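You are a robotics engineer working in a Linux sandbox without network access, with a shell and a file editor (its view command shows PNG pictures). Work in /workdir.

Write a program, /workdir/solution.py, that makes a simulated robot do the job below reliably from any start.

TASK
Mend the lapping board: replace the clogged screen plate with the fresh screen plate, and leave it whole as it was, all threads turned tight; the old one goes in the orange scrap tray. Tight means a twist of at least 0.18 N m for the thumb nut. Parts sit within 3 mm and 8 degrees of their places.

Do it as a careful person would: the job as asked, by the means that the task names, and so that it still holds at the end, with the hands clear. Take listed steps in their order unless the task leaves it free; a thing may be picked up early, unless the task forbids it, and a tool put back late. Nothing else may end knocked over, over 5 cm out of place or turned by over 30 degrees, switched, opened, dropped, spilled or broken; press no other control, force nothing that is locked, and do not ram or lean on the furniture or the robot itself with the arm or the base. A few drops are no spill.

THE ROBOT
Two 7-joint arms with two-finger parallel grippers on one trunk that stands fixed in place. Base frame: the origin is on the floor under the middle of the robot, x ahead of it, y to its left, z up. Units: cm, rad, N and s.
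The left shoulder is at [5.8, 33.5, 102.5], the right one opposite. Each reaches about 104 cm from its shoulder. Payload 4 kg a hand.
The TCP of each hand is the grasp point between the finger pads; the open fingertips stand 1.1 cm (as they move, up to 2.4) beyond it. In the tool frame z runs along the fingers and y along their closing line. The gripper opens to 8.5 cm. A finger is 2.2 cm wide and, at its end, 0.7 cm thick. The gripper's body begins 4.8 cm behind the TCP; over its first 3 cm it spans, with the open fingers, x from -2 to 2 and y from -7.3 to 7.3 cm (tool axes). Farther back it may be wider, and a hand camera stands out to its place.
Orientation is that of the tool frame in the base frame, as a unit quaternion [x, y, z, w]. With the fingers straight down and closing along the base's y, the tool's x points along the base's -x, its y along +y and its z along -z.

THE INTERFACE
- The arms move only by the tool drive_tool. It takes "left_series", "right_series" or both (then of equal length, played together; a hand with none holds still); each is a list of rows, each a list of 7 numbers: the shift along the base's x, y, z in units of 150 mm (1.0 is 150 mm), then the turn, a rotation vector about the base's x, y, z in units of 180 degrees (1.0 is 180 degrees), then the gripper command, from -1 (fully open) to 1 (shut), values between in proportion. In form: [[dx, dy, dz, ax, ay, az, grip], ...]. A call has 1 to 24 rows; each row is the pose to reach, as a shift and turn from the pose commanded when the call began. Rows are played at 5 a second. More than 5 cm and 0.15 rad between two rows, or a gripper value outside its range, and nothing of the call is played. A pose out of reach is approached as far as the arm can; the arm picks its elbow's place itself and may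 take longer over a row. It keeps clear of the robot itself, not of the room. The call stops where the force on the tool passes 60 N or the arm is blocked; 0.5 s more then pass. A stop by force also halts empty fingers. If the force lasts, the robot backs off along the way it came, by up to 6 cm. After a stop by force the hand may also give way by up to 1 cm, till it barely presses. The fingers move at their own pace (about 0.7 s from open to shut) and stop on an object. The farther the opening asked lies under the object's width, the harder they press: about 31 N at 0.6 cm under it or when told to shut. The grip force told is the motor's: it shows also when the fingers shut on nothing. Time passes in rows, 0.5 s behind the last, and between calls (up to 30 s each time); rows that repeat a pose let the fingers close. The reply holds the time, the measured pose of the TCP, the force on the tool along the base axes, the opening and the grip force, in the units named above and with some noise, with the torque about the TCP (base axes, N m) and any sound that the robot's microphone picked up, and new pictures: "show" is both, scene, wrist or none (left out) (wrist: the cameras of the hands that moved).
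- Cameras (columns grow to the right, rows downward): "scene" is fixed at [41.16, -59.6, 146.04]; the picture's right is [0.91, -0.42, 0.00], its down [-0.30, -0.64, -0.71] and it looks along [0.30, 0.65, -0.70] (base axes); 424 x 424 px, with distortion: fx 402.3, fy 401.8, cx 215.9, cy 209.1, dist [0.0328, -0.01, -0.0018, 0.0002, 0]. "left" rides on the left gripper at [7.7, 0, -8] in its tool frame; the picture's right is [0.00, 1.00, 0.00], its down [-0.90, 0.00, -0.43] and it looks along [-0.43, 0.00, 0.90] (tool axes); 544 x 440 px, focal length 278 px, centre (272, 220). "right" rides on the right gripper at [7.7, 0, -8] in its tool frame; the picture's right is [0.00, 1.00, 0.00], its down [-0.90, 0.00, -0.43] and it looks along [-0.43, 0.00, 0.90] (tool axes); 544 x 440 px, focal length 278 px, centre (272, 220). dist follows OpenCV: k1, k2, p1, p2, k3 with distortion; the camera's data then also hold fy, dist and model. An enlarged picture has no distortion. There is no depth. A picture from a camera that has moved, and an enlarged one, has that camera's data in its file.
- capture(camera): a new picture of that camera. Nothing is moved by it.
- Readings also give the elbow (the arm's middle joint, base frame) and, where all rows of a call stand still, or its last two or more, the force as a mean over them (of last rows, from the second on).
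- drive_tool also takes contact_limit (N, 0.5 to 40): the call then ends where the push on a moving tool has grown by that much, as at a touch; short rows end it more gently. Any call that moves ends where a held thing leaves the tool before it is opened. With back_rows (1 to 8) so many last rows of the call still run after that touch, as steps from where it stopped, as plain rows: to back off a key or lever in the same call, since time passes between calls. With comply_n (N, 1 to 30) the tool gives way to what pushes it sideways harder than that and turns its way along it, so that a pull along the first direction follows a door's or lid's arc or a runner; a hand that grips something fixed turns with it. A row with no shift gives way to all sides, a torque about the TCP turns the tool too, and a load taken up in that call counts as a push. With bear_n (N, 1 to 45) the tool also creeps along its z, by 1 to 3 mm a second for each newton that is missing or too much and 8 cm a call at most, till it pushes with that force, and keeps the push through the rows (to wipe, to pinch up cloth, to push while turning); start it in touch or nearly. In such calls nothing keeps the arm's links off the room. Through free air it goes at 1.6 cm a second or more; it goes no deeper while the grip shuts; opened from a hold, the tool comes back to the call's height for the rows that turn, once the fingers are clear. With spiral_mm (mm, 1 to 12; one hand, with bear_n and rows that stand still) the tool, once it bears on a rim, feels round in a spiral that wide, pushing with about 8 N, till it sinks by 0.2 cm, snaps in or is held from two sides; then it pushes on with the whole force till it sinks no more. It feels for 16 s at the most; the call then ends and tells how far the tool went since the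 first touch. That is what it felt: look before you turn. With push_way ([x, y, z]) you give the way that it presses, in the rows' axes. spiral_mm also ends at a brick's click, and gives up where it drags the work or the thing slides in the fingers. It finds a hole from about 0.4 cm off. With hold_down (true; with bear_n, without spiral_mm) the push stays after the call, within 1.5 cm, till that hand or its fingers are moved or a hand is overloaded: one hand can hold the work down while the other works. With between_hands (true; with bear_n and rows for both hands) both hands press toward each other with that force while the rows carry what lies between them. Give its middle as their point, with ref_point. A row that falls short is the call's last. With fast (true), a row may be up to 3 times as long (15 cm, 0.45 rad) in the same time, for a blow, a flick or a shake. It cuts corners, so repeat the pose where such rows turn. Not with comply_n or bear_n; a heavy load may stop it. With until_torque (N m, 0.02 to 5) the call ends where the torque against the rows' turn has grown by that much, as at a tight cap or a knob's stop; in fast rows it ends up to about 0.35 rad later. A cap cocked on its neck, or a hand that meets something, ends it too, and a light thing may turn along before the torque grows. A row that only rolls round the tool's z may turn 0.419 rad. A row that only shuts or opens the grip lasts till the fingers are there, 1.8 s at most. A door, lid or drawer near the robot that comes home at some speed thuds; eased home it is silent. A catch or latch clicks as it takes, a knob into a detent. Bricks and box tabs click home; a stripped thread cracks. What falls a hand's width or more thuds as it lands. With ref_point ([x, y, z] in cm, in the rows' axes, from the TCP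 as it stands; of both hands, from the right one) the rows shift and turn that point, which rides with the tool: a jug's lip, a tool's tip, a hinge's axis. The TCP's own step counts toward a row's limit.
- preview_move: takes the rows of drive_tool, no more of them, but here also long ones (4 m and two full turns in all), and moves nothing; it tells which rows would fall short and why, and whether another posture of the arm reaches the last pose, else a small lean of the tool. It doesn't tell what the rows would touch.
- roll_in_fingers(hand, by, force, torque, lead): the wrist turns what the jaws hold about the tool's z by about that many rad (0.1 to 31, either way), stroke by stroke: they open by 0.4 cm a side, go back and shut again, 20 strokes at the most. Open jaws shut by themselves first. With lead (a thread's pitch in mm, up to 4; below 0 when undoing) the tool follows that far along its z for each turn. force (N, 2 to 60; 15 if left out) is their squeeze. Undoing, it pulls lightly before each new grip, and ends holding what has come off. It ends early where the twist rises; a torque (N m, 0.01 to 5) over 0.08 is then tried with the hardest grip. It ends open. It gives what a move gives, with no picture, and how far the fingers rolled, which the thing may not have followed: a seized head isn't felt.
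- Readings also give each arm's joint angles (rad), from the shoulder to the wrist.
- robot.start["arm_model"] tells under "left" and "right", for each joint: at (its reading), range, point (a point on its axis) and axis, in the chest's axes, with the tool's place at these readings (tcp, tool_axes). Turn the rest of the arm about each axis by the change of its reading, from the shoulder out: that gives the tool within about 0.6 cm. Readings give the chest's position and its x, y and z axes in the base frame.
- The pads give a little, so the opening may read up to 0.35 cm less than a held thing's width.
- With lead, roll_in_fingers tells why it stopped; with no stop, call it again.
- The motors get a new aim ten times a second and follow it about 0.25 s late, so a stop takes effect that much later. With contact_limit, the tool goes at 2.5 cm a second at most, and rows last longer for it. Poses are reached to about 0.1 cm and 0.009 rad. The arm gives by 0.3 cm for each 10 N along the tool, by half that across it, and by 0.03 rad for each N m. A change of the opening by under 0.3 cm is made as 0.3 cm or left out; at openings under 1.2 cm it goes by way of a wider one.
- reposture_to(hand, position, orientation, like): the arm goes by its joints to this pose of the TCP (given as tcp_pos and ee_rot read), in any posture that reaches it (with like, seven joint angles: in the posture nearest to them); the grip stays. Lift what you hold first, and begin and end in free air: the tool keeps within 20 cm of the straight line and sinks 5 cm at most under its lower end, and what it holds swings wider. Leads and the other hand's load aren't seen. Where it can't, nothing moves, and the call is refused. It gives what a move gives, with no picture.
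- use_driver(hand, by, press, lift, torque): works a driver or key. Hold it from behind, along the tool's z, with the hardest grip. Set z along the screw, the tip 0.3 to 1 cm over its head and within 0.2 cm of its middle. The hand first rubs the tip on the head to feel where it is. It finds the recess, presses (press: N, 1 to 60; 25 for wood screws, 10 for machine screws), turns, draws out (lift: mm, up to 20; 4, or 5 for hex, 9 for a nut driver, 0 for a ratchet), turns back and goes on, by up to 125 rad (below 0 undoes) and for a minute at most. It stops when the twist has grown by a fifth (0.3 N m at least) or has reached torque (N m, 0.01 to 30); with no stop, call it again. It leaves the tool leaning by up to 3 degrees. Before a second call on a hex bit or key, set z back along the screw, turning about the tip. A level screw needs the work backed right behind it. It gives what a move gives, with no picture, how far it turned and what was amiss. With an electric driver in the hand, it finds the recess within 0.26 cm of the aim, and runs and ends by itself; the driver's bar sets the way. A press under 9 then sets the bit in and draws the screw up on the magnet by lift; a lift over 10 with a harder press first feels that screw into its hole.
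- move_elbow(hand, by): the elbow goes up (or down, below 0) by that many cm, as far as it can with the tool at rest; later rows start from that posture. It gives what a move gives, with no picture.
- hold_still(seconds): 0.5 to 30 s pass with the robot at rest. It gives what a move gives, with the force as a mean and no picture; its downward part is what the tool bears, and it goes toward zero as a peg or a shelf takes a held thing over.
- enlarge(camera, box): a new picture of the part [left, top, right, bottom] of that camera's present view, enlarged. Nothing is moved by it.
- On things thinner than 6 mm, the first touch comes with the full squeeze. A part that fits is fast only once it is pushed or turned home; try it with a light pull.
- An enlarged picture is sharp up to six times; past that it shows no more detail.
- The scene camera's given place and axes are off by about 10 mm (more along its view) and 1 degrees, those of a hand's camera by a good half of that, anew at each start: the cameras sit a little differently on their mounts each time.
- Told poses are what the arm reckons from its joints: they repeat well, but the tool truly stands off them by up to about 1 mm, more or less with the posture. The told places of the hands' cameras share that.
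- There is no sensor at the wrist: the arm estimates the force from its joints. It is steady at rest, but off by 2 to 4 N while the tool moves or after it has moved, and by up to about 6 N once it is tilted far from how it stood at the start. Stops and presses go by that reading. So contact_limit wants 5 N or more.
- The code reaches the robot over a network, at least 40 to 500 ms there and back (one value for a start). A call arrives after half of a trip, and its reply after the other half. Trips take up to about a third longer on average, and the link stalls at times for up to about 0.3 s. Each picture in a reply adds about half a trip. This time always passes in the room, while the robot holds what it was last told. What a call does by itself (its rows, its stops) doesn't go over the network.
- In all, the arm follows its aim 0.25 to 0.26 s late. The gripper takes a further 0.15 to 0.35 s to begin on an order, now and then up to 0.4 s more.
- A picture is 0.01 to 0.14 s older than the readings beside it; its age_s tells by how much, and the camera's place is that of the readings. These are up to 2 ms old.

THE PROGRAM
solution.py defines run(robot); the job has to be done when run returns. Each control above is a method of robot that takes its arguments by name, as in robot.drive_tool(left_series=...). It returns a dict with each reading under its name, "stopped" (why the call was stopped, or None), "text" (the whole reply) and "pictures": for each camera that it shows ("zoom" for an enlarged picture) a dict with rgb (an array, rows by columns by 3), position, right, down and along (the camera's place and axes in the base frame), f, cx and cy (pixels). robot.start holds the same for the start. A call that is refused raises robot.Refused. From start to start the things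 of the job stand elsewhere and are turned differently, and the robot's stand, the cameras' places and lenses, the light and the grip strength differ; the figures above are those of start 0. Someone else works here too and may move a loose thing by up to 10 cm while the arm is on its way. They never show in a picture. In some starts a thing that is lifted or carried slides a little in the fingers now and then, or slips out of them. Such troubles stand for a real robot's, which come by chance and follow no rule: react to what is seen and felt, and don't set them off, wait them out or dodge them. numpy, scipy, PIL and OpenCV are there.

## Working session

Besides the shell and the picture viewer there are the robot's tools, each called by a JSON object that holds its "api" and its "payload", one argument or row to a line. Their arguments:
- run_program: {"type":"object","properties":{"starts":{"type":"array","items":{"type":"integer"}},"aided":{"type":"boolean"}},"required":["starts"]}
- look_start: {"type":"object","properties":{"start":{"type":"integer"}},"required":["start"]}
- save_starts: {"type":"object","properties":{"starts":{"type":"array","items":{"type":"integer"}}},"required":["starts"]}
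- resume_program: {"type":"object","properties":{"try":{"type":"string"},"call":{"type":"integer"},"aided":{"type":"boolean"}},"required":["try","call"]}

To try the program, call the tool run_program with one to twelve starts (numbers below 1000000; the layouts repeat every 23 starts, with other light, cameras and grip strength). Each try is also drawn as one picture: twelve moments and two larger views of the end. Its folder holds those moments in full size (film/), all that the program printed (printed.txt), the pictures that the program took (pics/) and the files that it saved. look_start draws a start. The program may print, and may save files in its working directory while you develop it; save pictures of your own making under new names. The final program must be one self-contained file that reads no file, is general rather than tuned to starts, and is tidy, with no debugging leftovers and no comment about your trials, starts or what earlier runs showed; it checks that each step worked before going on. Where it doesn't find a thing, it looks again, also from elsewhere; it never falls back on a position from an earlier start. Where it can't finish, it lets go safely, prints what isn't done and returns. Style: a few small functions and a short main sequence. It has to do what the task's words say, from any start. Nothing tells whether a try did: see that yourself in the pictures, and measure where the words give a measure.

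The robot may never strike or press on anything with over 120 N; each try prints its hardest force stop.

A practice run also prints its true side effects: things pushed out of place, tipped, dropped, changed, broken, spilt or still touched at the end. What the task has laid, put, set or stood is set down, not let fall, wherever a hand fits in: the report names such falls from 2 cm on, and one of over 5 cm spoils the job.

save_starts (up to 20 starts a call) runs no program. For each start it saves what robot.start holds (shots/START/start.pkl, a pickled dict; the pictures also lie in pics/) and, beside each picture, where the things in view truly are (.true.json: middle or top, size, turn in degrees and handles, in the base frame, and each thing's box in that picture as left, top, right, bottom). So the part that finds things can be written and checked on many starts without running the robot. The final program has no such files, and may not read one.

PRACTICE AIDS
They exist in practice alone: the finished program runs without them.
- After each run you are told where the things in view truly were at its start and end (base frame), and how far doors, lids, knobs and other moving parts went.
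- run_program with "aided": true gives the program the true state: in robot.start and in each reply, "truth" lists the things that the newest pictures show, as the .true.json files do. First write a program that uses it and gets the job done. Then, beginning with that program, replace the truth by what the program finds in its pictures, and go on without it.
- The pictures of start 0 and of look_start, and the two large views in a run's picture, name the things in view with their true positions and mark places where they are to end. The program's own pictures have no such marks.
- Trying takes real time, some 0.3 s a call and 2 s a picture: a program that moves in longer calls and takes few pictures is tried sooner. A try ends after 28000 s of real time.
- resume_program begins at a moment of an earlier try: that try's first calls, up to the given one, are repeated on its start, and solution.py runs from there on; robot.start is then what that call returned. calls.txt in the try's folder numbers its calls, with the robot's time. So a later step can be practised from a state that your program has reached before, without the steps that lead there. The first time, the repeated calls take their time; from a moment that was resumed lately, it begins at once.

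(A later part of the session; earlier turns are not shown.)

{"api": "run_program", "payload": {
  "starts": [181,177,179],
  "aided": true
}}

```text
start 181: the program ran to its end; ended at 1255 s after 523 calls; force stops 0; side effects: none; picture: runs/027_start181/film.png
truly, at the start (base frame, cm): lapping board middle [67.8, -8.6, 77.5], turned -92.0 degrees; fresh screen plate middle [66.7, 18.4, 75.6], turned -2.0 degrees; guide fence middle [67.8, -8.6, 78.0], turned -92.0 degrees; screen clamp middle [68.1, 1.4, 77.6], turned -92.0 degrees; nylon collar middle [68.1, 1.4, 79.4], turned -92.0 degrees; screen clamp middle [67.4, -18.6, 77.6], turned -92.0 degrees; nylon collar middle [67.4, -18.6, 79.4], turned -92.0 degrees; thumb nut middle [68.1, 1.4, 80.5], turned -92.0 degrees; thumb nut middle [67.4, -18.6, 80.5], turned -92.0 degrees; clogged screen plate middle [67.8, -8.6, 76.6], turned -92.0 degrees; orange scrap tray top [69.5, -30.0, 74.4], turned -90.0 degrees; plate rest middle [66.7, 18.4, 74.6], turned -92.0 degrees; wax band pattern middle [64.9, -48.7, 76.3], turned -90.0 degrees; scrap tray middle [69.5, -30.0, 75.4], turned -90.0 degrees; wax band pattern middle [64.9, -52.9, 76.3], turned -90.0 degrees; wax signet pattern middle [69.5, -48.7, 76.4], turned -90.0 degrees
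truly, at the end (base frame, cm): lapping board middle [67.7, -8.6, 77.5], turned -92.0 degrees; fresh screen plate middle [67.8, -8.6, 76.6], turned 88.0 degrees; guide fence middle [67.8, -8.6, 78.0], turned -92.0 degrees; screen clamp middle [67.4, -18.7, 77.6], turned -91.0 degrees; nylon collar middle [67.3, -18.6, 79.4], turned -95.0 degrees; thumb nut middle [68.1, 1.4, 80.5], turned 17.0 degrees; thumb nut middle [67.4, -18.6, 80.5], turned 53.0 degrees; clogged screen plate middle [69.3, -30.0, 74.8], turned 0.0 degrees; orange scrap tray top [69.5, -30.0, 74.4], turned -90.0 degrees; wax band pattern middle [64.9, -52.9, 76.3], turned -90.0 degrees; wax band pattern middle [64.9, -57.1, 76.3], turned -90.0 degrees; wax band pattern middle [64.9, -61.3, 76.3], turned -90.0 degrees; scrap tray middle [69.5, -30.0, 75.4], turned -90.0 degrees; pattern block middle [69.5, -55.0, 74.8], turned -90.0 degrees; plate rest middle [66.8, 18.5, 74.6], turned -91.0 degrees

start 177: the program ran to its end; ended at 1221 s after 519 calls; force stops 0; side effects: none; picture: runs/027_start177/film.png
truly, at the start (base frame, cm): lapping board middle [72.7, 6.8, 77.5], turned -98.0 degrees; fresh screen plate middle [74.3, 33.8, 75.6], turned -8.0 degrees; guide fence middle [72.7, 6.8, 78.0], turned -98.0 degrees; screen clamp middle [74.0, 16.7, 77.6], turned -98.0 degrees; nylon collar middle [74.0, 16.7, 79.4], turned -98.0 degrees; screen clamp middle [71.4, -3.1, 77.6], turned -98.0 degrees; nylon collar middle [71.4, -3.1, 79.4], turned -98.0 degrees; thumb nut middle [74.0, 16.7, 80.5], turned -98.0 degrees; thumb nut middle [71.4, -3.1, 80.5], turned -98.0 degrees; clogged screen plate middle [72.7, 6.8, 76.6], turned -98.0 degrees; orange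 scrap tray top [69.5, -20.0, 74.4], turned -90.0 degrees; wax band pattern middle [64.9, -38.7, 76.3], turned -90.0 degrees; scrap tray middle [69.5, -20.0, 75.4], turned -90.0 degrees; wax signet pattern middle [69.5, -38.7, 76.4], turned -90.0 degrees; wax band pattern middle [64.9, -42.9, 76.3], turned -90.0 degrees; wax signet pattern middle [69.5, -42.9, 76.4], turned -90.0 degrees
truly, at the end (base frame, cm): lapping board middle [71.6, 6.8, 77.5], turned -103.0 degrees; fresh screen plate middle [71.6, 6.7, 76.6], turned -103.0 degrees; guide fence middle [71.7, 6.8, 78.0], turned -103.0 degrees; screen clamp middle [73.9, 16.6, 77.6], turned -103.0 degrees; nylon collar middle [73.8, 16.5, 79.4], turned -96.0 degrees; screen clamp middle [69.4, -3.1, 77.6], turned -103.0 degrees; nylon collar middle [69.4, -3.0, 79.4], turned -96.0 degrees; thumb nut middle [73.8, 16.5, 80.5], turned 47.0 degrees; thumb nut middle [69.4, -3.0, 80.5], turned 33.0 degrees; clogged screen plate middle [69.4, -20.0, 74.8], turned -180.0 degrees; orange scrap tray top [69.6, -20.0, 74.4], turned -90.0 degrees; wax band pattern middle [64.9, -42.9, 76.3], turned -90.0 degrees; wax band pattern middle [64.9, -38.7, 76.3], turned -90.0 degrees; wax band pattern middle [64.9, -47.1, 76.3], turned -90.0 degrees; wax band pattern middle [64.9, -51.3, 76.3], turned -90.0 degrees; wax signet pattern middle [69.5, -42.9, 76.4], turned -90.0 degrees

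start 179: the program ran to its end; ended at 1360 s after 693 calls; force stops 0; side effects: none; picture: runs/027_start179/film.png
truly, at the start (base frame, cm): lapping board middle [69.2, 2.2, 77.5], turned -105.0 degrees; fresh screen plate middle [74.2, 28.8, 75.6], turned -15.0 degrees; guide fence middle [69.2, 2.2, 78.0], turned -105.0 degrees; screen clamp middle [71.8, 11.9, 77.6], turned -105.0 degrees; nylon collar middle [71.8, 11.9, 79.4], turned -105.0 degrees; screen clamp middle [66.6, -7.5, 77.6], turned -105.0 degrees; nylon collar middle [66.6, -7.5, 79.4], turned -105.0 degrees; thumb nut middle [71.8, 11.9, 80.5], turned -105.0 degrees; thumb nut middle [66.6, -7.5, 80.5], turned -105.0 degrees; clogged screen plate middle [69.2, 2.2, 76.6], turned -105.0 degrees; orange scrap tray top [69.5, -20.0, 74.4], turned -90.0 degrees; wax band pattern middle [64.9, -38.7, 76.3], turned -90.0 degrees; wax band pattern middle [64.9, -42.9, 76.3], turned -90.0 degrees; wax signet pattern middle [69.5, -38.7, 76.4], turned -90.0 degrees; wax signet pattern middle [69.5, -42.9, 76.4], turned -90.0 degrees; wax band pattern middle [64.9, -47.1, 76.3], turned -90.0 degrees
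truly, at the end (base frame, cm): lapping board middle [69.2, 2.2, 77.5], turned -105.0 degrees; fresh screen plate middle [69.2, 2.3, 76.6], turned -105.0 degrees; guide fence middle [69.3, 2.2, 78.0], turned -105.0 degrees; screen clamp middle [71.8, 11.9, 77.6], turned -105.0 degrees; nylon collar middle [71.7, 11.8, 79.4], turned -104.0 degrees; thumb nut middle [71.8, 11.9, 80.5], turned -14.0 degrees; thumb nut middle [51.6, -15.5, 74.7], turned 88.0 degrees; clogged screen plate middle [69.5, -20.1, 74.8], turned -180.0 degrees; pattern block middle [69.5, -45.0, 74.8], turned -90.0 degrees; plate rest middle [74.2, 28.8, 74.6], turned -105.0 degrees; scrap tray middle [69.6, -20.0, 75.4], turned -90.0 degrees
```

```bash
cd /workdir; wc -l src/*.py; cat src/a_geom.py src/b_shapes.py
```

```text
   78 src/a_geom.py
  118 src/b_shapes.py
  240 src/c_vision.py
  263 src/d_hand.py
  550 src/e_job.py
 1249 total
"""Replace the screen plate of the lapping board.

Nuts, collars, fence and clamps are laid on the table, the clogged plate goes into the tray, and the board
is built up again on the fresh plate. The hand cameras measure each part before and after it is moved.

Lengths are in cm and angles in rad. A pose is a 4x4 matrix in the base frame. The frame of a part
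lies in its top face; the board's x runs from stud to stud and its y points to the fence side.
"""
from contextlib import suppress
from dataclasses import dataclass
from itertools import product

import cv2
import numpy as np
from scipy.optimize import least_squares
from scipy.spatial.transform import Rotation

PI = np.pi
UP = np.array([0.0, 0.0, 1.0])
inv, norm = np.linalg.inv, np.linalg.norm


class Mishap(Exception):
    """Something went amiss that another attempt may mend."""


class Trouble(Exception):
    """A step could not be finished."""


# ---------------------------------------------------------------- poses

def pose(xyz=(0, 0, 0), yaw=0.0, pitch=0.0, roll=0.0):
    m = np.eye(4)
    m[:3, :3] = Rotation.from_euler("ZYX", [yaw, pitch, roll]).as_matrix()
    m[:3, 3] = xyz
    return m


def twist(v):
    """Poses for rows of a shift and a rotation vector."""
    v = np.asarray(v, float)
    m = np.zeros(v.shape[:-1] + (4, 4))
    m[..., :3, :3] = Rotation.from_rotvec(v[..., 3:]).as_matrix()
    m[..., :3, 3] = v[..., :3]
    m[..., 3, 3] = 1
    return m


def apply(m, points):
    """The points, moved by one pose or by each of several."""
    shift = m[:3, 3] if m.ndim == 2 else m[:, None, :3, 3]
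    return np.asarray(points, float) @ np.swapaxes(m[..., :3, :3], -1, -2) + shift


def shifted(m, by):
    return pose(by) @ m


def rotvec(m):
    return Rotation.from_matrix(m[:3, :3]).as_rotvec()


def yaw_of(m):
    return np.arctan2(m[1, 0], m[0, 0])


def angle_between(a, b):
    return np.arccos(np.clip((np.sum(a[:3, :3] * b[:3, :3]) - 1) / 2, -1, 1))


def wrap(angle, period=2 * PI):
    return (angle + period / 2) % period - period / 2


def apart(a, b):
    """Distance between two poses as seen from above."""
    return norm(a[:2, 3] - b[:2, 3])


# ---------------------------------------------------------------- the things of the job

def line(a, b, z, side=False, gap=0.25):
    """Edge samples (point, direction, normal); the lower edge of a side counts only while that side is seen."""
    a, b = np.array([*a, z], float), np.array([*b, z], float)
    count = max(int(norm(b - a) / gap), 2)
    along = (b - a) / norm(b - a)
    points = a + np.outer((np.arange(count) + 0.5) / count, b - a)
    return np.hstack([points, np.tile(np.r_[along, side * np.cross(along, UP)], (count, 1))])


def oblong(x0, x1, y0, y1, z, side=False, gap=0.25):
    corners = [(x0, y0), (x1, y0), (x1, y1), (x0, y1)]
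    return np.vstack([line(corners[i - 1], corners[i], z, side, gap) for i in range(4)])


def block(x0, x1, y0, y1, height, gap=0.25):
    return np.vstack([oblong(x0, x1, y0, y1, 0, gap=gap), oblong(x0, x1, y0, y1, -height, True, 2 * gap)])


def ring(radius, z, x=0.0, side=False, count=32):
    angle = np.arange(count) * 2 * PI / count
    out = np.column_stack([np.cos(angle), np.sin(angle), 0 * angle])
    return np.hstack([radius * out + [x, 0, z], np.cross(UP, out), side * out])


def patch(x0, x1, y0, y1, gap=0.4):
    """Points that cover a rectangle."""
    xs, ys = (np.linspace(a, b, int((b - a) / gap) + 2) for a, b in ((x0, x1), (y0, y1)))
    return np.array(list(product(xs, ys, [0.0])))


@dataclass
class Grip:
    width: float
    depth: float            # of the fingertips under the top face
    deepest: float          # the same for the lower corner of a leaning finger
    y: float = 0.0
    shift: float = 0.0      # toward the camera, so that it sees the nearer hole of a long part


@dataclass(eq=False)
class Shape:
    size: tuple
    turns: int              # in how many positions per turn it looks the same
    edges: list
    tints: list = ()        # a colour with the points of the top face that have it; shiny parts have none
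    grip: Grip = None
    telltales: list = ()    # stretches of the outline that its look-alikes lack

    def __post_init__(self):
        self.edges = np.vstack(self.edges)
        self.long = self.size[0] > 10
        self.high = np.array([self.size[0] / 2, self.size[1] / 2, 0])
        self.low = -self.high - self.size[2] * UP
        self.corners = np.array(list(product(*zip(self.low, self.high))))

    def alike(self, at):
        """The poses in which it looks the same as in this one."""
        return [at @ pose(yaw=2 * PI * k / self.turns) for k in range(self.turns)]


@dataclass(eq=False)
class Thing:
    name: str
    shape: Shape
    seat: np.ndarray = None     # its place on the board
    seated: bool = False
    at: np.ndarray = None
    lost: bool = False
    doubted: bool = False       # it has been missed in its place once
    balked: tuple = ()          # poses of the hand at which a grasp has failed

    def covers(self, other):
        """Whether its place on the board lies over that of the other part."""
        return self.seat[2, 3] > other.seat[2, 3] and self.seat[0, 3] * other.seat[0, 3] >= 0

    def marks(self):
        """Its middle and its holes: the points at which it may be taken for another part."""
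        return apply(self.at, [(x, 0, 0) for x in ((0, -STUD_X, STUD_X) if self.shape.long else (0,))])


TABLE, BASE_TOP, STUD_TIP, TRAY_RIM, TRAY_FLOOR, REST_TOP = 74.0, 75.2, 81.0, 76.8, 74.4, 75.2
STUD_X, THREAD_PITCH, THREAD_LENGTH = 10.0, 0.1, 0.65
ROUND = 12

# A colour: the logarithms of red over green, blue over green and green, less those of the table; then a tolerance.
BLUE, RED, ORANGE = (-0.19, 0.27, -0.7, 0.22), (0.66, 0.02, -0.9, 0.33), (0.49, -0.45, -0.45, 0.3)
GREEN, WOOD, MESH = (-0.5, -0.17, -0.3, 0.3), (0.11, -0.19, -0.2, 0.15), (0.02, 0.0, -0.75, 0.14)

PLATE_EDGES = [block(-11.6, 11.6, -2.8, 2.8, 0.8), ring(0.4, 0, STUD_X), ring(0.4, 0, -STUD_X),
               line((8.78, -2.8), (8.78, 2.8), 0), line((-8.78, -2.8), (-8.78, 2.8), 0)]
PLATE_ENDS = np.vstack([patch(9.2, 11.2, -2.4, 2.4), patch(-11.2, -9.2, -2.4, 2.4)])
PLATE_GRIP = Grip(5.6, 0.8, 1.3, shift=1.2)

OLD_PLATE = Shape((23.2, 5.6, 0.8), 2, PLATE_EDGES, [(GREEN, patch(-6, 6, -1.6, 1.6))], PLATE_GRIP)
FRESH_PLATE = Shape((23.2, 5.6, 0.8), 2, PLATE_EDGES, [(MESH, patch(-8, 8, -2, 2)), (WOOD, PLATE_ENDS)], PLATE_GRIP)
FENCE = Shape((23.0, 5.6, 1.9), 1,
              [block(8.5, 11.5, -2.8, 2.8, 0.8), block(-11.5, -8.5, -2.8, 2.8, 0.8), block(-8.5, 8.5, 1.6, 2.8, 1.9),
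               ring(0.42, 0, STUD_X), ring(0.42, 0, -STUD_X)],
              [(RED, np.vstack([PLATE_ENDS, patch(-8, 8, 2, 2.4)]))], Grip(1.2, 1.5, 1.6, y=2.2, shift=2.5))
CLAMP = Shape((4.4, 2.8, 1.2), 2, [block(-2.16, 2.16, -1.38, 1.38, 1.2, 0.12), ring(0.4, 0)],
              grip=Grip(2.8, 1.05, 1.05), telltales=[line((x, -1.38), (x, 1.38), 0, gap=0.12) for x in (-2.16, 2.16)])
COLLAR = Shape((2.1, 2.1, 0.8), ROUND,
               [ring(0.335, -0.08), ring(0.42, 0), ring(1.05, 0, count=48), ring(1.05, -0.8, side=True)],
               grip=Grip(2.1, 0.68, 0.68))
NUT = Shape((2.9, 2.9, 1.5), ROUND, [ring(0.35, 0), ring(1.335, 0, count=48), ring(1.41, -0.1, side=True, count=48)],
            grip=Grip(2.85, 1.35, 1.35))
STUD = Shape((0.6, 0.6, 4.8), ROUND, [ring(0.2, 0), ring(0.3, -0.1)])
BOARD = Shape((26.2, 10.0, 1.2), 1,
              [block(-13.1, 13.1, -5, 5, 1.2), oblong(-5.05, 5.05, 3.35, 4.65, 0), oblong(-5.05, 5.05, -4.7, -3.4, 0)],
              [(BLUE, np.vstack([patch(6, 12.5, -4.6, -3.6), patch(-12.5, -6, -4.6, -3.6),
                                 patch(6, 12.5, 3.6, 4.6), patch(-12.5, -6, 3.6, 4.6)])),
               (RED, patch(-4.6, 4.6, 3.6, 4.4))])
TRAY = Shape((28.5, 11.5, 2.8), 2, [oblong(-13.9, 13.9, -5.5, 5.5, 0)],
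             [(ORANGE, np.vstack([patch(-13, 13, -5, -4), patch(-13, 13, 4, 5)]))])
```

```bash
cd /workdir; cat src/c_vision.py
```

```text
# ---------------------------------------------------------------- seeing

class View:
    """A picture with the pose of its camera. Whatever lies behind one of the boxes is left out of fits."""

    def __init__(self, picture, told, correction, boxes=()):
        self.told, self.camera = told, told @ correction
        self.focal, self.centre = picture["f"], np.array([picture["cx"], picture["cy"]]) - 0.5
        self.rgb = picture["rgb"]
        self.tone = cv2.GaussianBlur(np.log(self.rgb.astype(np.float32) + 16), (0, 0), 0.9)
        self.boxes = list(boxes)

    def project(self, points):
        p = (points - self.camera[:3, 3]) @ self.camera[:3, :3]
        return self.centre + self.focal * p[..., :2] / np.maximum(p[..., 2:], 0.1)

    def inside(self, pixels, margin=3):
        return np.all((pixels > margin) & (pixels < np.array(self.rgb.shape[1::-1]) - 1 - margin), axis=-1)

    def clear(self, points):
        """Which points are not behind a box; a box is a pose with its lowest and highest corner."""
        free = np.ones(points.shape[:-1], bool)
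        for frame, low, high in self.boxes:
            eye = apply(inv(frame), self.camera[:3, 3])
            ray = apply(inv(frame), points) - eye + 1e-9
            a, b = (low - eye) / ray, (high - eye) / ray
            free &= np.minimum(a, b).max(-1).clip(0) > np.maximum(a, b).min(-1).clip(max=0.995)
        return free

    def shown(self, edges, at):
        """The edge samples of a thing at this pose that face the camera and are not hidden."""
        points = apply(at, edges[:, :3])
        facing = np.sum(edges[:, 6:] @ at[:3, :3].T * (self.camera[:3, 3] - points), axis=1) >= 0
        return edges[facing & self.clear(points)]

    def trace(self, edges, at):
        """Pixels and unit normals of edge samples."""
        pixels = self.project(apply(at, edges[:, :3]))
        along = self.project(apply(at, edges[:, :3] + 0.01 * edges[:, 3:6])) - pixels
        along /= norm(along, axis=-1, keepdims=True) + 1e-12
        return pixels, along[..., ::-1] * [1, -1]

    def gap(self, edges, a, b):
        """How far apart two poses of a thing look, across the lines of sight."""
        edges = self.shown(edges, a)
        points = edges[self.inside(self.trace(edges, a)[0]), :3]
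        p, q = (apply(inv(self.camera) @ at, points) for at in (a, b))
        return np.median(norm(np.cross(p, q), axis=1) / norm(p, axis=1))


def sample(image, pixels, border=cv2.BORDER_REPLICATE):
    pixels = pixels.astype(np.float32)
    return cv2.remap(image, pixels[..., 0], pixels[..., 1], cv2.INTER_LINEAR, borderMode=border)


def edge_directions(tone, blur):
    """The doubled angle of the edges near each pixel, as a vector that is short where there is no clear edge."""
    gx, gy = (cv2.Sobel(tone, cv2.CV_32F, *d, scale=1 / 8) for d in ((1, 0), (0, 1)))
    xx, yy, xy = ((a * b).sum(-1) for a, b in ((gx, gx), (gy, gy), (gx, gy)))
    strength = xx + yy + 3 * np.median(xx + yy) + 1e-4
    return cv2.GaussianBlur(np.dstack([xx - yy, 2 * xy]) / strength[..., None], (0, 0), blur)


def pixel_motion(view, edges, at):
    """How far each edge sample moves across itself for a unit step along or about each axis of the thing."""
    pixels, normals = view.trace(edges, at)
    moved = view.project(apply(at @ twist(1e-3 * np.eye(6)), edges[:, :3]))
    return np.sum((moved - pixels) * normals, axis=-1).T / 1e-3


def rough_poses(views, outline, guess, span):
    """The best few of a grid of poses within the span, and the grid's step in pixels."""
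    sights = [(view, view.shown(outline, guess)) for view in views]
    reach = span * np.sqrt(np.mean(np.vstack([pixel_motion(*sight, guess) for sight in sights]) ** 2, axis=0))
    step = 2.0
    while np.prod(2 * np.round(reach / step) + 1) > 20000:
        step *= 1.15
    counts = np.round(reach / step).astype(int)
    grid = np.array(list(product(*(range(-n, n + 1) for n in counts))))
    poses, score, best = guess @ twist(grid * span / np.maximum(counts, 1)), 0, []
    for view, edges in sights:
        pixels, normals = view.trace(edges[::len(edges) // 130 + 1], poses)
        found = sample(edge_directions(view.tone, 0.7 * step), pixels, cv2.BORDER_CONSTANT)
        score += np.mean(found[..., 0] * (2 * normals[..., 0] ** 2 - 1) + found[..., 1] * 2 * normals.prod(-1), axis=1)
    for _ in range(min(3 * len(views), len(grid))):
        best.append(np.argmax(score))
        score[np.abs(grid - grid[best[-1]]).max(axis=1) <= 1] = -np.inf
    return poses[best], step


def edge_offsets(view, pixels, normals, width):
    """For each sample the way in pixels to the clearest edge nearby, and how clear that edge is (0 to 1)."""
    ways = np.arange(-np.ceil(width) - 2, np.ceil(width) + 2.5)
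    across, along = pixels[:, None] + ways[:, None] * normals[:, None], normals[:, None, ::-1] * [1, -1]
    profile = np.mean([sample(view.tone, across + k * along) for k in (-2, -1, 0, 1, 2)], axis=0)
    slope = norm(profile[:, 2:] - profile[:, :-2], axis=-1)
    left, peak, right = slope[:, :-2], slope[:, 1:-1], slope[:, 2:]
    clarity = ((peak >= left) & (peak > right)) * peak ** 2 / (peak ** 2 + 0.05 ** 2)
    pick = np.arange(len(pixels)), np.argmax(np.sqrt(clarity * peak) * np.exp(-(ways[2:-2] / width) ** 2), axis=1)
    between = 0.5 * (right - left) / (2 * peak - left - right).clip(1e-6)
    return ways[2:-2][pick[1]] + between[pick].clip(-0.5, 0.5), clarity[pick] * view.inside(pixels)


def share_found(view, outline, at, slack=0.0):
    """How much of the outline at this pose lies on edges of the picture (0 to 1)."""
    edges = view.shown(outline, at)
    if len(edges) < 12:
        return 0.0
    pixels, normals = view.trace(edges, at)
    width = max(1.5, slack * view.focal / norm((at - view.camera)[:3, 3]))
    offsets, clarity = edge_offsets(view, pixels, normals, width / 0.75)
    return np.sum(clarity * np.exp(-(offsets / width) ** 2)) / max(view.inside(pixels).sum(), 0.4 * len(edges), 12)


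def look_alike(view, shape, at):
    """Whether a telltale stretch of the outline should be seen here and is not."""
    in_view = [edges for edges in shape.telltales if len(view.shown(edges, at)) > 15]
    return any(share_found(view, edges, at, 0.12) < 0.35 for edges in in_view)


def refine(views, outline, start, guess, span, step):
    """Pull the outline onto the edges of the pictures."""
    at, free, prior = start, span > 0, 1 / span[span > 0] ** 2
    for width in np.geomspace(2 * step + 1, 2.0, 8):
        sights = [(view, view.shown(outline, at)) for view in views]
        if min(len(edges) for _, edges in sights) < 12:
            break
        offsets, clarity = np.hstack([edge_offsets(view, *view.trace(edges, at), width) for view, edges in sights])
        motion = np.vstack([pixel_motion(*sight, at) for sight in sights])[:, free]
        off = inv(guess) @ at
        off = np.r_[off[:3, 3], rotvec(off)][free]
        change = np.zeros(6)
        for _ in range(3):
            weight = clarity / (1 + ((offsets - motion @ change[free]) / (0.5 * width)) ** 2) ** 2 * 20 / len(offsets)
            pull = motion.T @ (weight * offsets) - prior * off
            change[free] = np.linalg.solve(motion.T * weight @ motion + np.diag(prior), pull)
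        at = at @ twist(change)
    return at


def fit(views, shape, guess, span):
    """The pose near the guess whose outline matches the pictures best, and how well it matches the worst of them.

    The span tells how far to search along and about the thing's own axes.
    """
    span = np.multiply(span, (1, 1, 1, 1, 1, shape.turns != ROUND), dtype=float)
    if any(len(view.shown(shape.edges, guess)) < 12 for view in views):
        return guess, 0.0
    starts, step = rough_poses(views, shape.edges, guess, span)
    poses = [refine(views, shape.edges, start, guess, span, step) for start in starts]
    scores = [min(share_found(view, shape.edges, at) for view in views) for at in poses]
    return poses[np.argmax(scores)], max(scores)


def fit_in_depth(views, shape, guess):
    """Like fit, for a part that may lie at any height, and aslant if that matches clearly better."""
    best, pitch = (guess, 0.0), 0.15 if shape.long else 0.45
    for roll, aslant in ((0, False), (0, True), (-0.3, True), (0.3, True)):
        at = guess @ pose(roll=roll)
        for span in ((1.2, 1.2, 1.8, 0.15, pitch, 0.08), (0.4, 0.4, 0.5, 0.15, pitch / 3, 0.02)):
            at, _ = fit(views, shape, at, np.multiply(span, (1, 1, 1, aslant, aslant, 1)))
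        score = min(fit([view], shape, at, (0.1, 0.1, 0, 0, 0, 0.01))[1] for view in views)
        if score > best[1] + 0.05:
            best = at, score
    return best


# ---------------------------------------------------------------- searching

PLAN_CELL, WORKPLACE = 0.5, ((40, -56), (98, 68))


def floor_plan(z, cell, area=WORKPLACE):
    """Points on a level plane between two corners; rows run along y and columns along x."""
    x, y = np.meshgrid(*(np.arange(low, high, cell) for low, high in zip(*area)))
    return np.dstack([x, y, np.full_like(x, z)])


def from_above(view, points):
    """Tone of the picture at the points, less that of the table, and which of the points it shows."""
    pixels = view.project(points)
    seen = view.inside(pixels) & view.clear(points)
    tone = sample(view.tone, pixels)
    bright = seen & (tone[..., 1] > np.percentile(tone[seen][:, 1], 85) - 0.5)
    return tone - np.median(tone[bright], axis=0), seen


def likeness(tone, colour):
    red, green, blue = np.moveaxis(tone, -1, 0)
    gap = (red - green - colour[0]) ** 2 + (blue - green - colour[1]) ** 2 + (0.25 * (green - colour[2])) ** 2
    return np.exp(-gap / colour[3] ** 2)


def bare_table(view):
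    """Which cells of the floor plan the picture shows as bare table."""
    tone, seen = from_above(view, floor_plan(TABLE, PLAN_CELL))
    return seen & (likeness(tone, (0, 0, -0.1, 0.13)) > 0.4)


def stamp(points, cell, weights=1.0):
    """A pattern of points as a small picture around their origin."""
    cells = np.round(points[:, :2] / cell).astype(int)
    half = np.abs(cells).max()
    picture = np.zeros((2 * half + 1, 2 * half + 1), np.float32)
    np.add.at(picture, (cells[:, 1] + half, cells[:, 0] + half), weights / len(cells))
    return picture


def search(view, shape, z, area=WORKPLACE):
    """The best few matches in outline and colour of a level thing at this height, each with its score."""
    cell = max(0.12, shape.size[0] / 80)
    points = floor_plan(z, cell, area)
    tone, seen = from_above(view, points)
    edges = shape.edges[shape.edges[:, 2] == 0]
    directions = edge_directions(tone, 1.0) * seen[..., None]
    colours = [likeness(tone, colour) * seen for colour, _ in shape.tints]
    best, yaws = np.zeros(seen.shape), np.zeros(seen.shape)
    for yaw in np.arange(0, 2 * PI / shape.turns, 3.5 * cell / shape.size[0]):
        def mean_under(layer, local, weights=1.0):
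            pattern = stamp(apply(pose(yaw=yaw), local), cell, weights)
            return cv2.filter2D(layer, -1, pattern, borderType=cv2.BORDER_CONSTANT)

        angle = 2 * (np.arctan2(edges[:, 4], edges[:, 3]) + yaw)
        score = -(mean_under(directions[..., 0], edges[:, :3], np.cos(angle))
                  + mean_under(directions[..., 1], edges[:, :3], np.sin(angle)))
        for colour, (_, local) in zip(colours, shape.tints):
            score *= np.sqrt(mean_under(colour, local).clip(0))
        best, yaws = np.maximum(best, score), np.where(score > best, yaw, yaws)
    matches = []
    for _ in range(5):
        peak = np.unravel_index(best.argmax(), best.shape)
        matches.append((best[peak], pose(points[peak], yaws[peak])))
        best[norm(points - points[peak], axis=-1) < shape.size[1]] = 0
    return [match for match in matches if match[0] > (0.12 if shape.tints else 0.45)]


def ranked(matches):
    return [at for _, at in sorted(matches, key=lambda match: -match[0])]
```

```bash
cd /workdir; cat src/d_hand.py
```

```text
# ---------------------------------------------------------------- moving

FLIP = np.diag([-1.0, 1.0, -1.0])
CAMERA = np.array([[0, 0.9027, 0.4302, -7.7], [1, 0, 0, 0], [0, 0.4302, -0.9027, 8], [0, 0, 0, 1]])
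WRIST, REACH, YAW_RANGE = 30.95, 72.5, 2.5
CLEAR = STUD_TIP + 1.3
WIDE_OPEN, FINGER_ROOM = 8.5, 1.4
USUAL_POSTURE = [-0.5, 0.5, -1.0, 1.5, 0.4, 1.4, 2.5]


def finger_length(width):
    """How far the fingertips stand beyond the TCP at this opening."""
    return 2.38 - 0.023 * (width - 1.2) ** 2


class Hand:
    """An arm with its gripper and camera. In the hand's frame z points to the wrist and the camera lies toward -x."""

    def __init__(self, robot, side, sign):
        self.robot, self.side = robot, side
        self.shoulder = np.add(robot.start["chest position"], [5.8, 33.5 * sign, 0])
        self.rest, self.middle_yaw = (40, 42 * sign, 100), 2.8 * sign
        self.correction, self.calibrated = np.eye(4), False
        self.opening, self.load, self.hold, self.bias = WIDE_OPEN, None, None, None
        self.last_view = None
        self.read(robot.start)

    def order(self, control, **arguments):
        try:
            return getattr(self.robot, control)(**arguments)
        except self.robot.Refused as refusal:
            raise Mishap(f"{control} was refused ({refusal})") from refusal

    def read(self, reply):
        """Take over the readings of a reply, and notice when the load is gone."""
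        self.at = pose(reply[self.side + "_tcp_pos"])
        self.at[:3, :3] = Rotation.from_quat(reply[self.side + "_ee_rot"]).as_matrix() @ FLIP
        self.width, self.joints = reply[self.side + "_gripper_width"], reply[self.side + "_joint angles"]
        wound = self.middle_yaw - np.sign(self.middle_yaw) * self.joints[6]
        self.yaw = wound + wrap(yaw_of(self.at) - wound)
        if self.load:
            self.load.at = self.at @ self.hold
            if self.width < self.load.shape.grip.width - 0.6:
                thing, self.load = self.load, None
                thing.lost = True
                raise Mishap(f"the {thing.name} has left the fingers")
        return reply

    def coordinates(self, at):
        """Place, yaw, pitch and roll, with the yaw counted so that the wrist can turn there."""
        yaw, pitch, roll = Rotation.from_matrix(at[:3, :3]).as_euler("ZYX")
        near = self.yaw if abs(wrap(yaw - self.yaw)) < 0.2 else self.middle_yaw
        return np.r_[at[:3, 3], near + wrap(yaw - near), pitch, roll]

    def stretch(self, at):
        """Distance from the shoulder to the wrist."""
        return norm(at[:3, 3] + WRIST * at[:3, 2] - self.shoulder)

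    def strain(self, at):
        """How awkward a pose is for the arm; over 100 where it can't be taken."""
        stretch, turn = self.stretch(at), abs(wrap(yaw_of(at) - self.middle_yaw))
        return 100 * (stretch > REACH or turn > YAW_RANGE) + 0.3 * max(stretch - REACH + 3, 0) + 0.3 * turn

    def effort(self, at):
        return self.strain(at) + 0.2 * abs(self.coordinates(at)[3] - self.yaw)

    def pose_for(self, goal):
        """The easiest pose of the hand that brings its load to the goal."""
        options = [alike @ inv(self.hold) for alike in self.load.shape.alike(goal)]
        return min(options, key=lambda at: self.effort(self.raised(at)))

    def within_reach(self, at, reach=REACH):
        """The pose, drawn toward the shoulder as far as it has to be."""
        arm = at[:3, 3] + WRIST * at[:3, 2] - self.shoulder
        share = np.sqrt(reach ** 2 - arm[2] ** 2) / norm(arm[:2])
        return shifted(at, min(share - 1, 0) * arm * [1, 1, 0])

    def outward(self, at):
        """The yaw at which the camera stands on the side away from the shoulder."""
        way = self.shoulder - at[:3, 3]
        return np.arctan2(way[1], way[0])

    def raised(self, at, floor=CLEAR):
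        """The pose, lifted till fingers and load pass over everything."""
        points = [apply(at, [(-1.1, 0, -2.4), (1.1, 0, -2.4)])]
        if self.load:
            points.append(apply(at @ self.hold, self.load.shape.corners))
        return shifted(at, max(floor - np.vstack(points)[:, 2].min(), 0) * UP)

    def drive(self, steps, **limits):
        """Play shifts and turns that count from the present pose; gives why that was stopped, if it was."""
        grip = 1 - 2 * self.opening / WIDE_OPEN
        rows = [[*map(float, np.divide(step, [15, 15, 15, PI, PI, PI])), grip] for step in steps]
        return self.read(self.order("drive_tool", **{self.side + "_series": rows}, **limits))["stopped"]

    def path_to(self, target):
        """Poses on the way there, all within reach and near enough to each other to be played as rows."""
        start = self.coordinates(self.at)
        change = self.coordinates(target) - start
        count = int(max(norm(change[:3]) / 4, norm(change[3:]) / 0.12))
        while True:
            count += 1
            way = start + np.outer(np.arange(1, count + 1) / count, change)
            path = [self.within_reach(pose(c[:3], *c[3:]), REACH + 0.8) for c in way]
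            if norm(np.diff([at[:3, 3] for at in (self.at, *path)], axis=0), axis=1).max() < 4.5:
                return path

    def go(self, target):
        for _ in range(6):
            path = self.path_to(target)
            steps = [np.r_[(at - self.at)[:3, 3], rotvec(at @ inv(self.at))] for at in path[:22]]
            if self.drive(steps + 2 * steps[-1:]):
                raise Mishap(f"the {self.side} arm was stopped on its way")
            if len(path) <= 22 and norm((target - self.at)[:3, 3]) < 1 and angle_between(target, self.at) < 0.3:
                return
        raise Mishap(f"the {self.side} arm falls short")

    def unfold(self):
        """With its shoulder turned over, the arm can't reach across; bring it into the usual posture."""
        if self.joints[1] < 0:
            place = [*map(float, self.at[:2, 3]), 108.0]
            self.read(self.order("reposture_to", hand=self.side, position=place, orientation=[0, 1, 0, 0],
                                 like=USUAL_POSTURE))

    def align(self, target):
        for _ in range(3):
            if apart(self.at, target) > 0.035 or angle_between(target, self.at) > 0.005:
                self.go(target)

    def travel(self, target):
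        """Rise clear of everything and go to above the target."""
        if self.raised(self.at)[2, 3] > self.at[2, 3] + 0.3:
            self.go(self.raised(self.at))
        self.go(self.raised(target))

    def push(self, by, force):
        """A slow straight move that ends at a touch; gives whether it went all the way."""
        count = min(int(norm(by) / 0.4) + 1, 24)
        return not self.drive([np.r_[by, 0, 0, 0] * (k + 1) / count for k in range(count)], contact_limit=force)

    def feel_to(self, z, force, beyond=0.0):
        """Go up or down to this height, trying on after a touch while that gains way; gives how far above it ends."""
        for _ in range(4):
            before = self.at[2, 3]
            arrived = self.push((z - beyond - before) * UP, force)
            if arrived or abs(self.at[2, 3] - before) < 0.3 or abs(self.at[2, 3] - z) < 0.2:
                break
        return self.at[2, 3] - z

    def lower(self, target, slack, feelers):
        """Lower the load till it stands at its goal; where it catches on the way, feel around for a way on."""
        hover, tries, caught = self.raised(target)[2, 3] - target[2, 3], list(feelers), 0.0
        while tries:
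            aside = tries.pop(0)
            above = shifted(target, aside + hover * UP)
            self.go(above)
            self.align(above)
            gap = self.feel_to(target[2, 3], 5, beyond=0.9)
            if gap < -0.6:
                raise Mishap(f"the {self.load.name} found nothing to stand on")
            if gap < slack:
                return
            if gap < caught - 0.8:
                tries = list(aside + 0.7 * feelers[1:7])
            hover, caught = gap + 0.3, gap
        raise Mishap(f"the {self.load.name} stopped short of its place")

    def set_fingers(self, opening):
        self.opening = opening
        self.drive([np.zeros(6)])

    def stroke(self, angle, rise, opening, **limits):
        """Set the fingers, then roll the wrist."""
        self.opening, count = opening, int(abs(angle) / 0.4) + 1
        return self.drive([np.array([0, 0, rise, 0, 0, angle]) * k / count for k in range(count + 1)], **limits)

    def screw(self, angle, torque):
        """Turn what lies between the fingers down its thread; gives whether the torque (N m) was reached."""
        reply = self.order("roll_in_fingers", hand=self.side, by=angle, force=30, torque=torque, lead=10 * THREAD_PITCH)
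        self.read(reply)
        self.opening = self.width
        return "torque" in (reply["stopped"] or "")

    def straddle(self, target, thing):
        """Bring the open fingers down around the thing."""
        self.travel(target)
        self.align(self.raised(target))
        if self.feel_to(target[2, 3], 7) > 0.25:
            raise Mishap(f"the fingers met something above the {thing.name}")

    def check_width(self, thing):
        if abs(self.width - thing.shape.grip.width) > 0.4:
            raise Mishap(f"the fingers have not got the {thing.name}")

    def take(self, thing, hold):
        """Note the thing as held, and how it looks while its place is still known; gives whether it looks right."""
        self.check_width(thing)
        self.load, self.hold, thing.at, thing.seated = thing, hold, self.at @ hold, False
        seen = self.sight(thing, (0.8, 0.1, 0.5, 0, 0.1, 0.02))
        right = seen is not None and self.last_view.gap(thing.shape.edges, thing.at, seen) < 0.45
        self.bias = inv(seen) @ thing.at if right else np.eye(4)
        return right

    def let_go(self):
        self.load = None
        self.set_fingers(min(self.width + FINGER_ROOM, WIDE_OPEN))

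    def retire(self):
        if norm(self.at[:3, 3] - self.rest) > 3:
            back = 0.15 * (self.shoulder - self.at[:3, 3]) * [1, 1, 0]
            self.travel(shifted(self.at, back + max(90 - self.at[2, 3], 0) * UP))
            self.go(pose(self.rest, self.middle_yaw))

    def boxes(self, thing):
        """What of the hand and its load may hide that thing from the camera."""
        half, tip = self.width / 2, -finger_length(self.width)
        own = [((-2, -7.3, 4.8), (2, 7.3, 15)),
               ((-1.2, half, tip), (1.2, half + 1.3, 2)), ((-1.2, -half - 1.3, tip), (1.2, -half, 2)),
               ((-1.8, half, 1), (1.8, 7.5, 9)), ((-1.8, -7.5, 1), (1.8, -half, 9))]
        boxes = [(self.at, np.array(low), np.array(high)) for low, high in own]
        if self.load and self.load is not thing:
            boxes.append((self.load.at, self.load.shape.low - 0.3, self.load.shape.high + 0.3))
        return boxes

    def view(self, thing=None, margin=0.0):
        """A new picture: the whole view, or the part around a thing."""
        if thing is None:
            picture = self.order("capture", camera=self.side)["pictures"][self.side]
        else:
            local = np.vstack([thing.shape.edges[:, :3] + (x, y, 0) for x, y in product((-margin, margin), repeat=2)])
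            points = apply(inv(self.at @ CAMERA @ self.correction) @ thing.at, local)
            pixels = (272, 220) + 278 * points[:, :2] / points[:, 2:].clip(1)
            low, high = pixels.min(0).clip(0, (544, 440)), pixels.max(0).clip(0, (544, 440))
            size = np.clip(np.max((high - low) / (544, 440)), 1 / 6, 1) * np.array([544, 440])
            corner = ((low + high - size) / 2).clip(0, (544, 440) - size)
            box = [float(v) for v in np.floor(np.r_[corner, corner + size])]
            picture = self.order("enlarge", camera=self.side, box=box)["pictures"]["zoom"]
        self.last_view = View(picture, self.at @ CAMERA, self.correction, self.boxes(thing))
        return self.last_view

    def sight(self, thing, span, least=0.45):
        """The thing's pose from a new picture, if it is seen near where it should be."""
        view = self.view(thing, span[0] + 0.4)
        at, score = fit([view], thing.shape, thing.at, span)
        return None if score < least or thing.seated and look_alike(view, thing.shape, at) else at

    def misses(self, thing):
        """Whether the place of the thing is in view and the thing is not there."""
        seen, edges = self.sight(thing, (0.4, 0.4, 0, 0, 0, 0.03)), thing.shape.edges
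        return seen is None and len(self.last_view.shown(edges, thing.at)) > len(edges) / 4

    def study_load(self):
        """See whether the load has slid in the fingers."""
        thing = self.load
        for span in ((0.8, 0.1, 0.5, 0, 0.15, 0.02), (2.0, 0.1, 1.2, 0, 0.5, 0.02)):
            seen = self.sight(thing, span)
            if seen is not None:
                if self.last_view.gap(thing.shape.edges, thing.at, seen @ self.bias) > 0.1:
                    thing.at = seen @ self.bias
                    self.hold = inv(self.at) @ thing.at
                return
```

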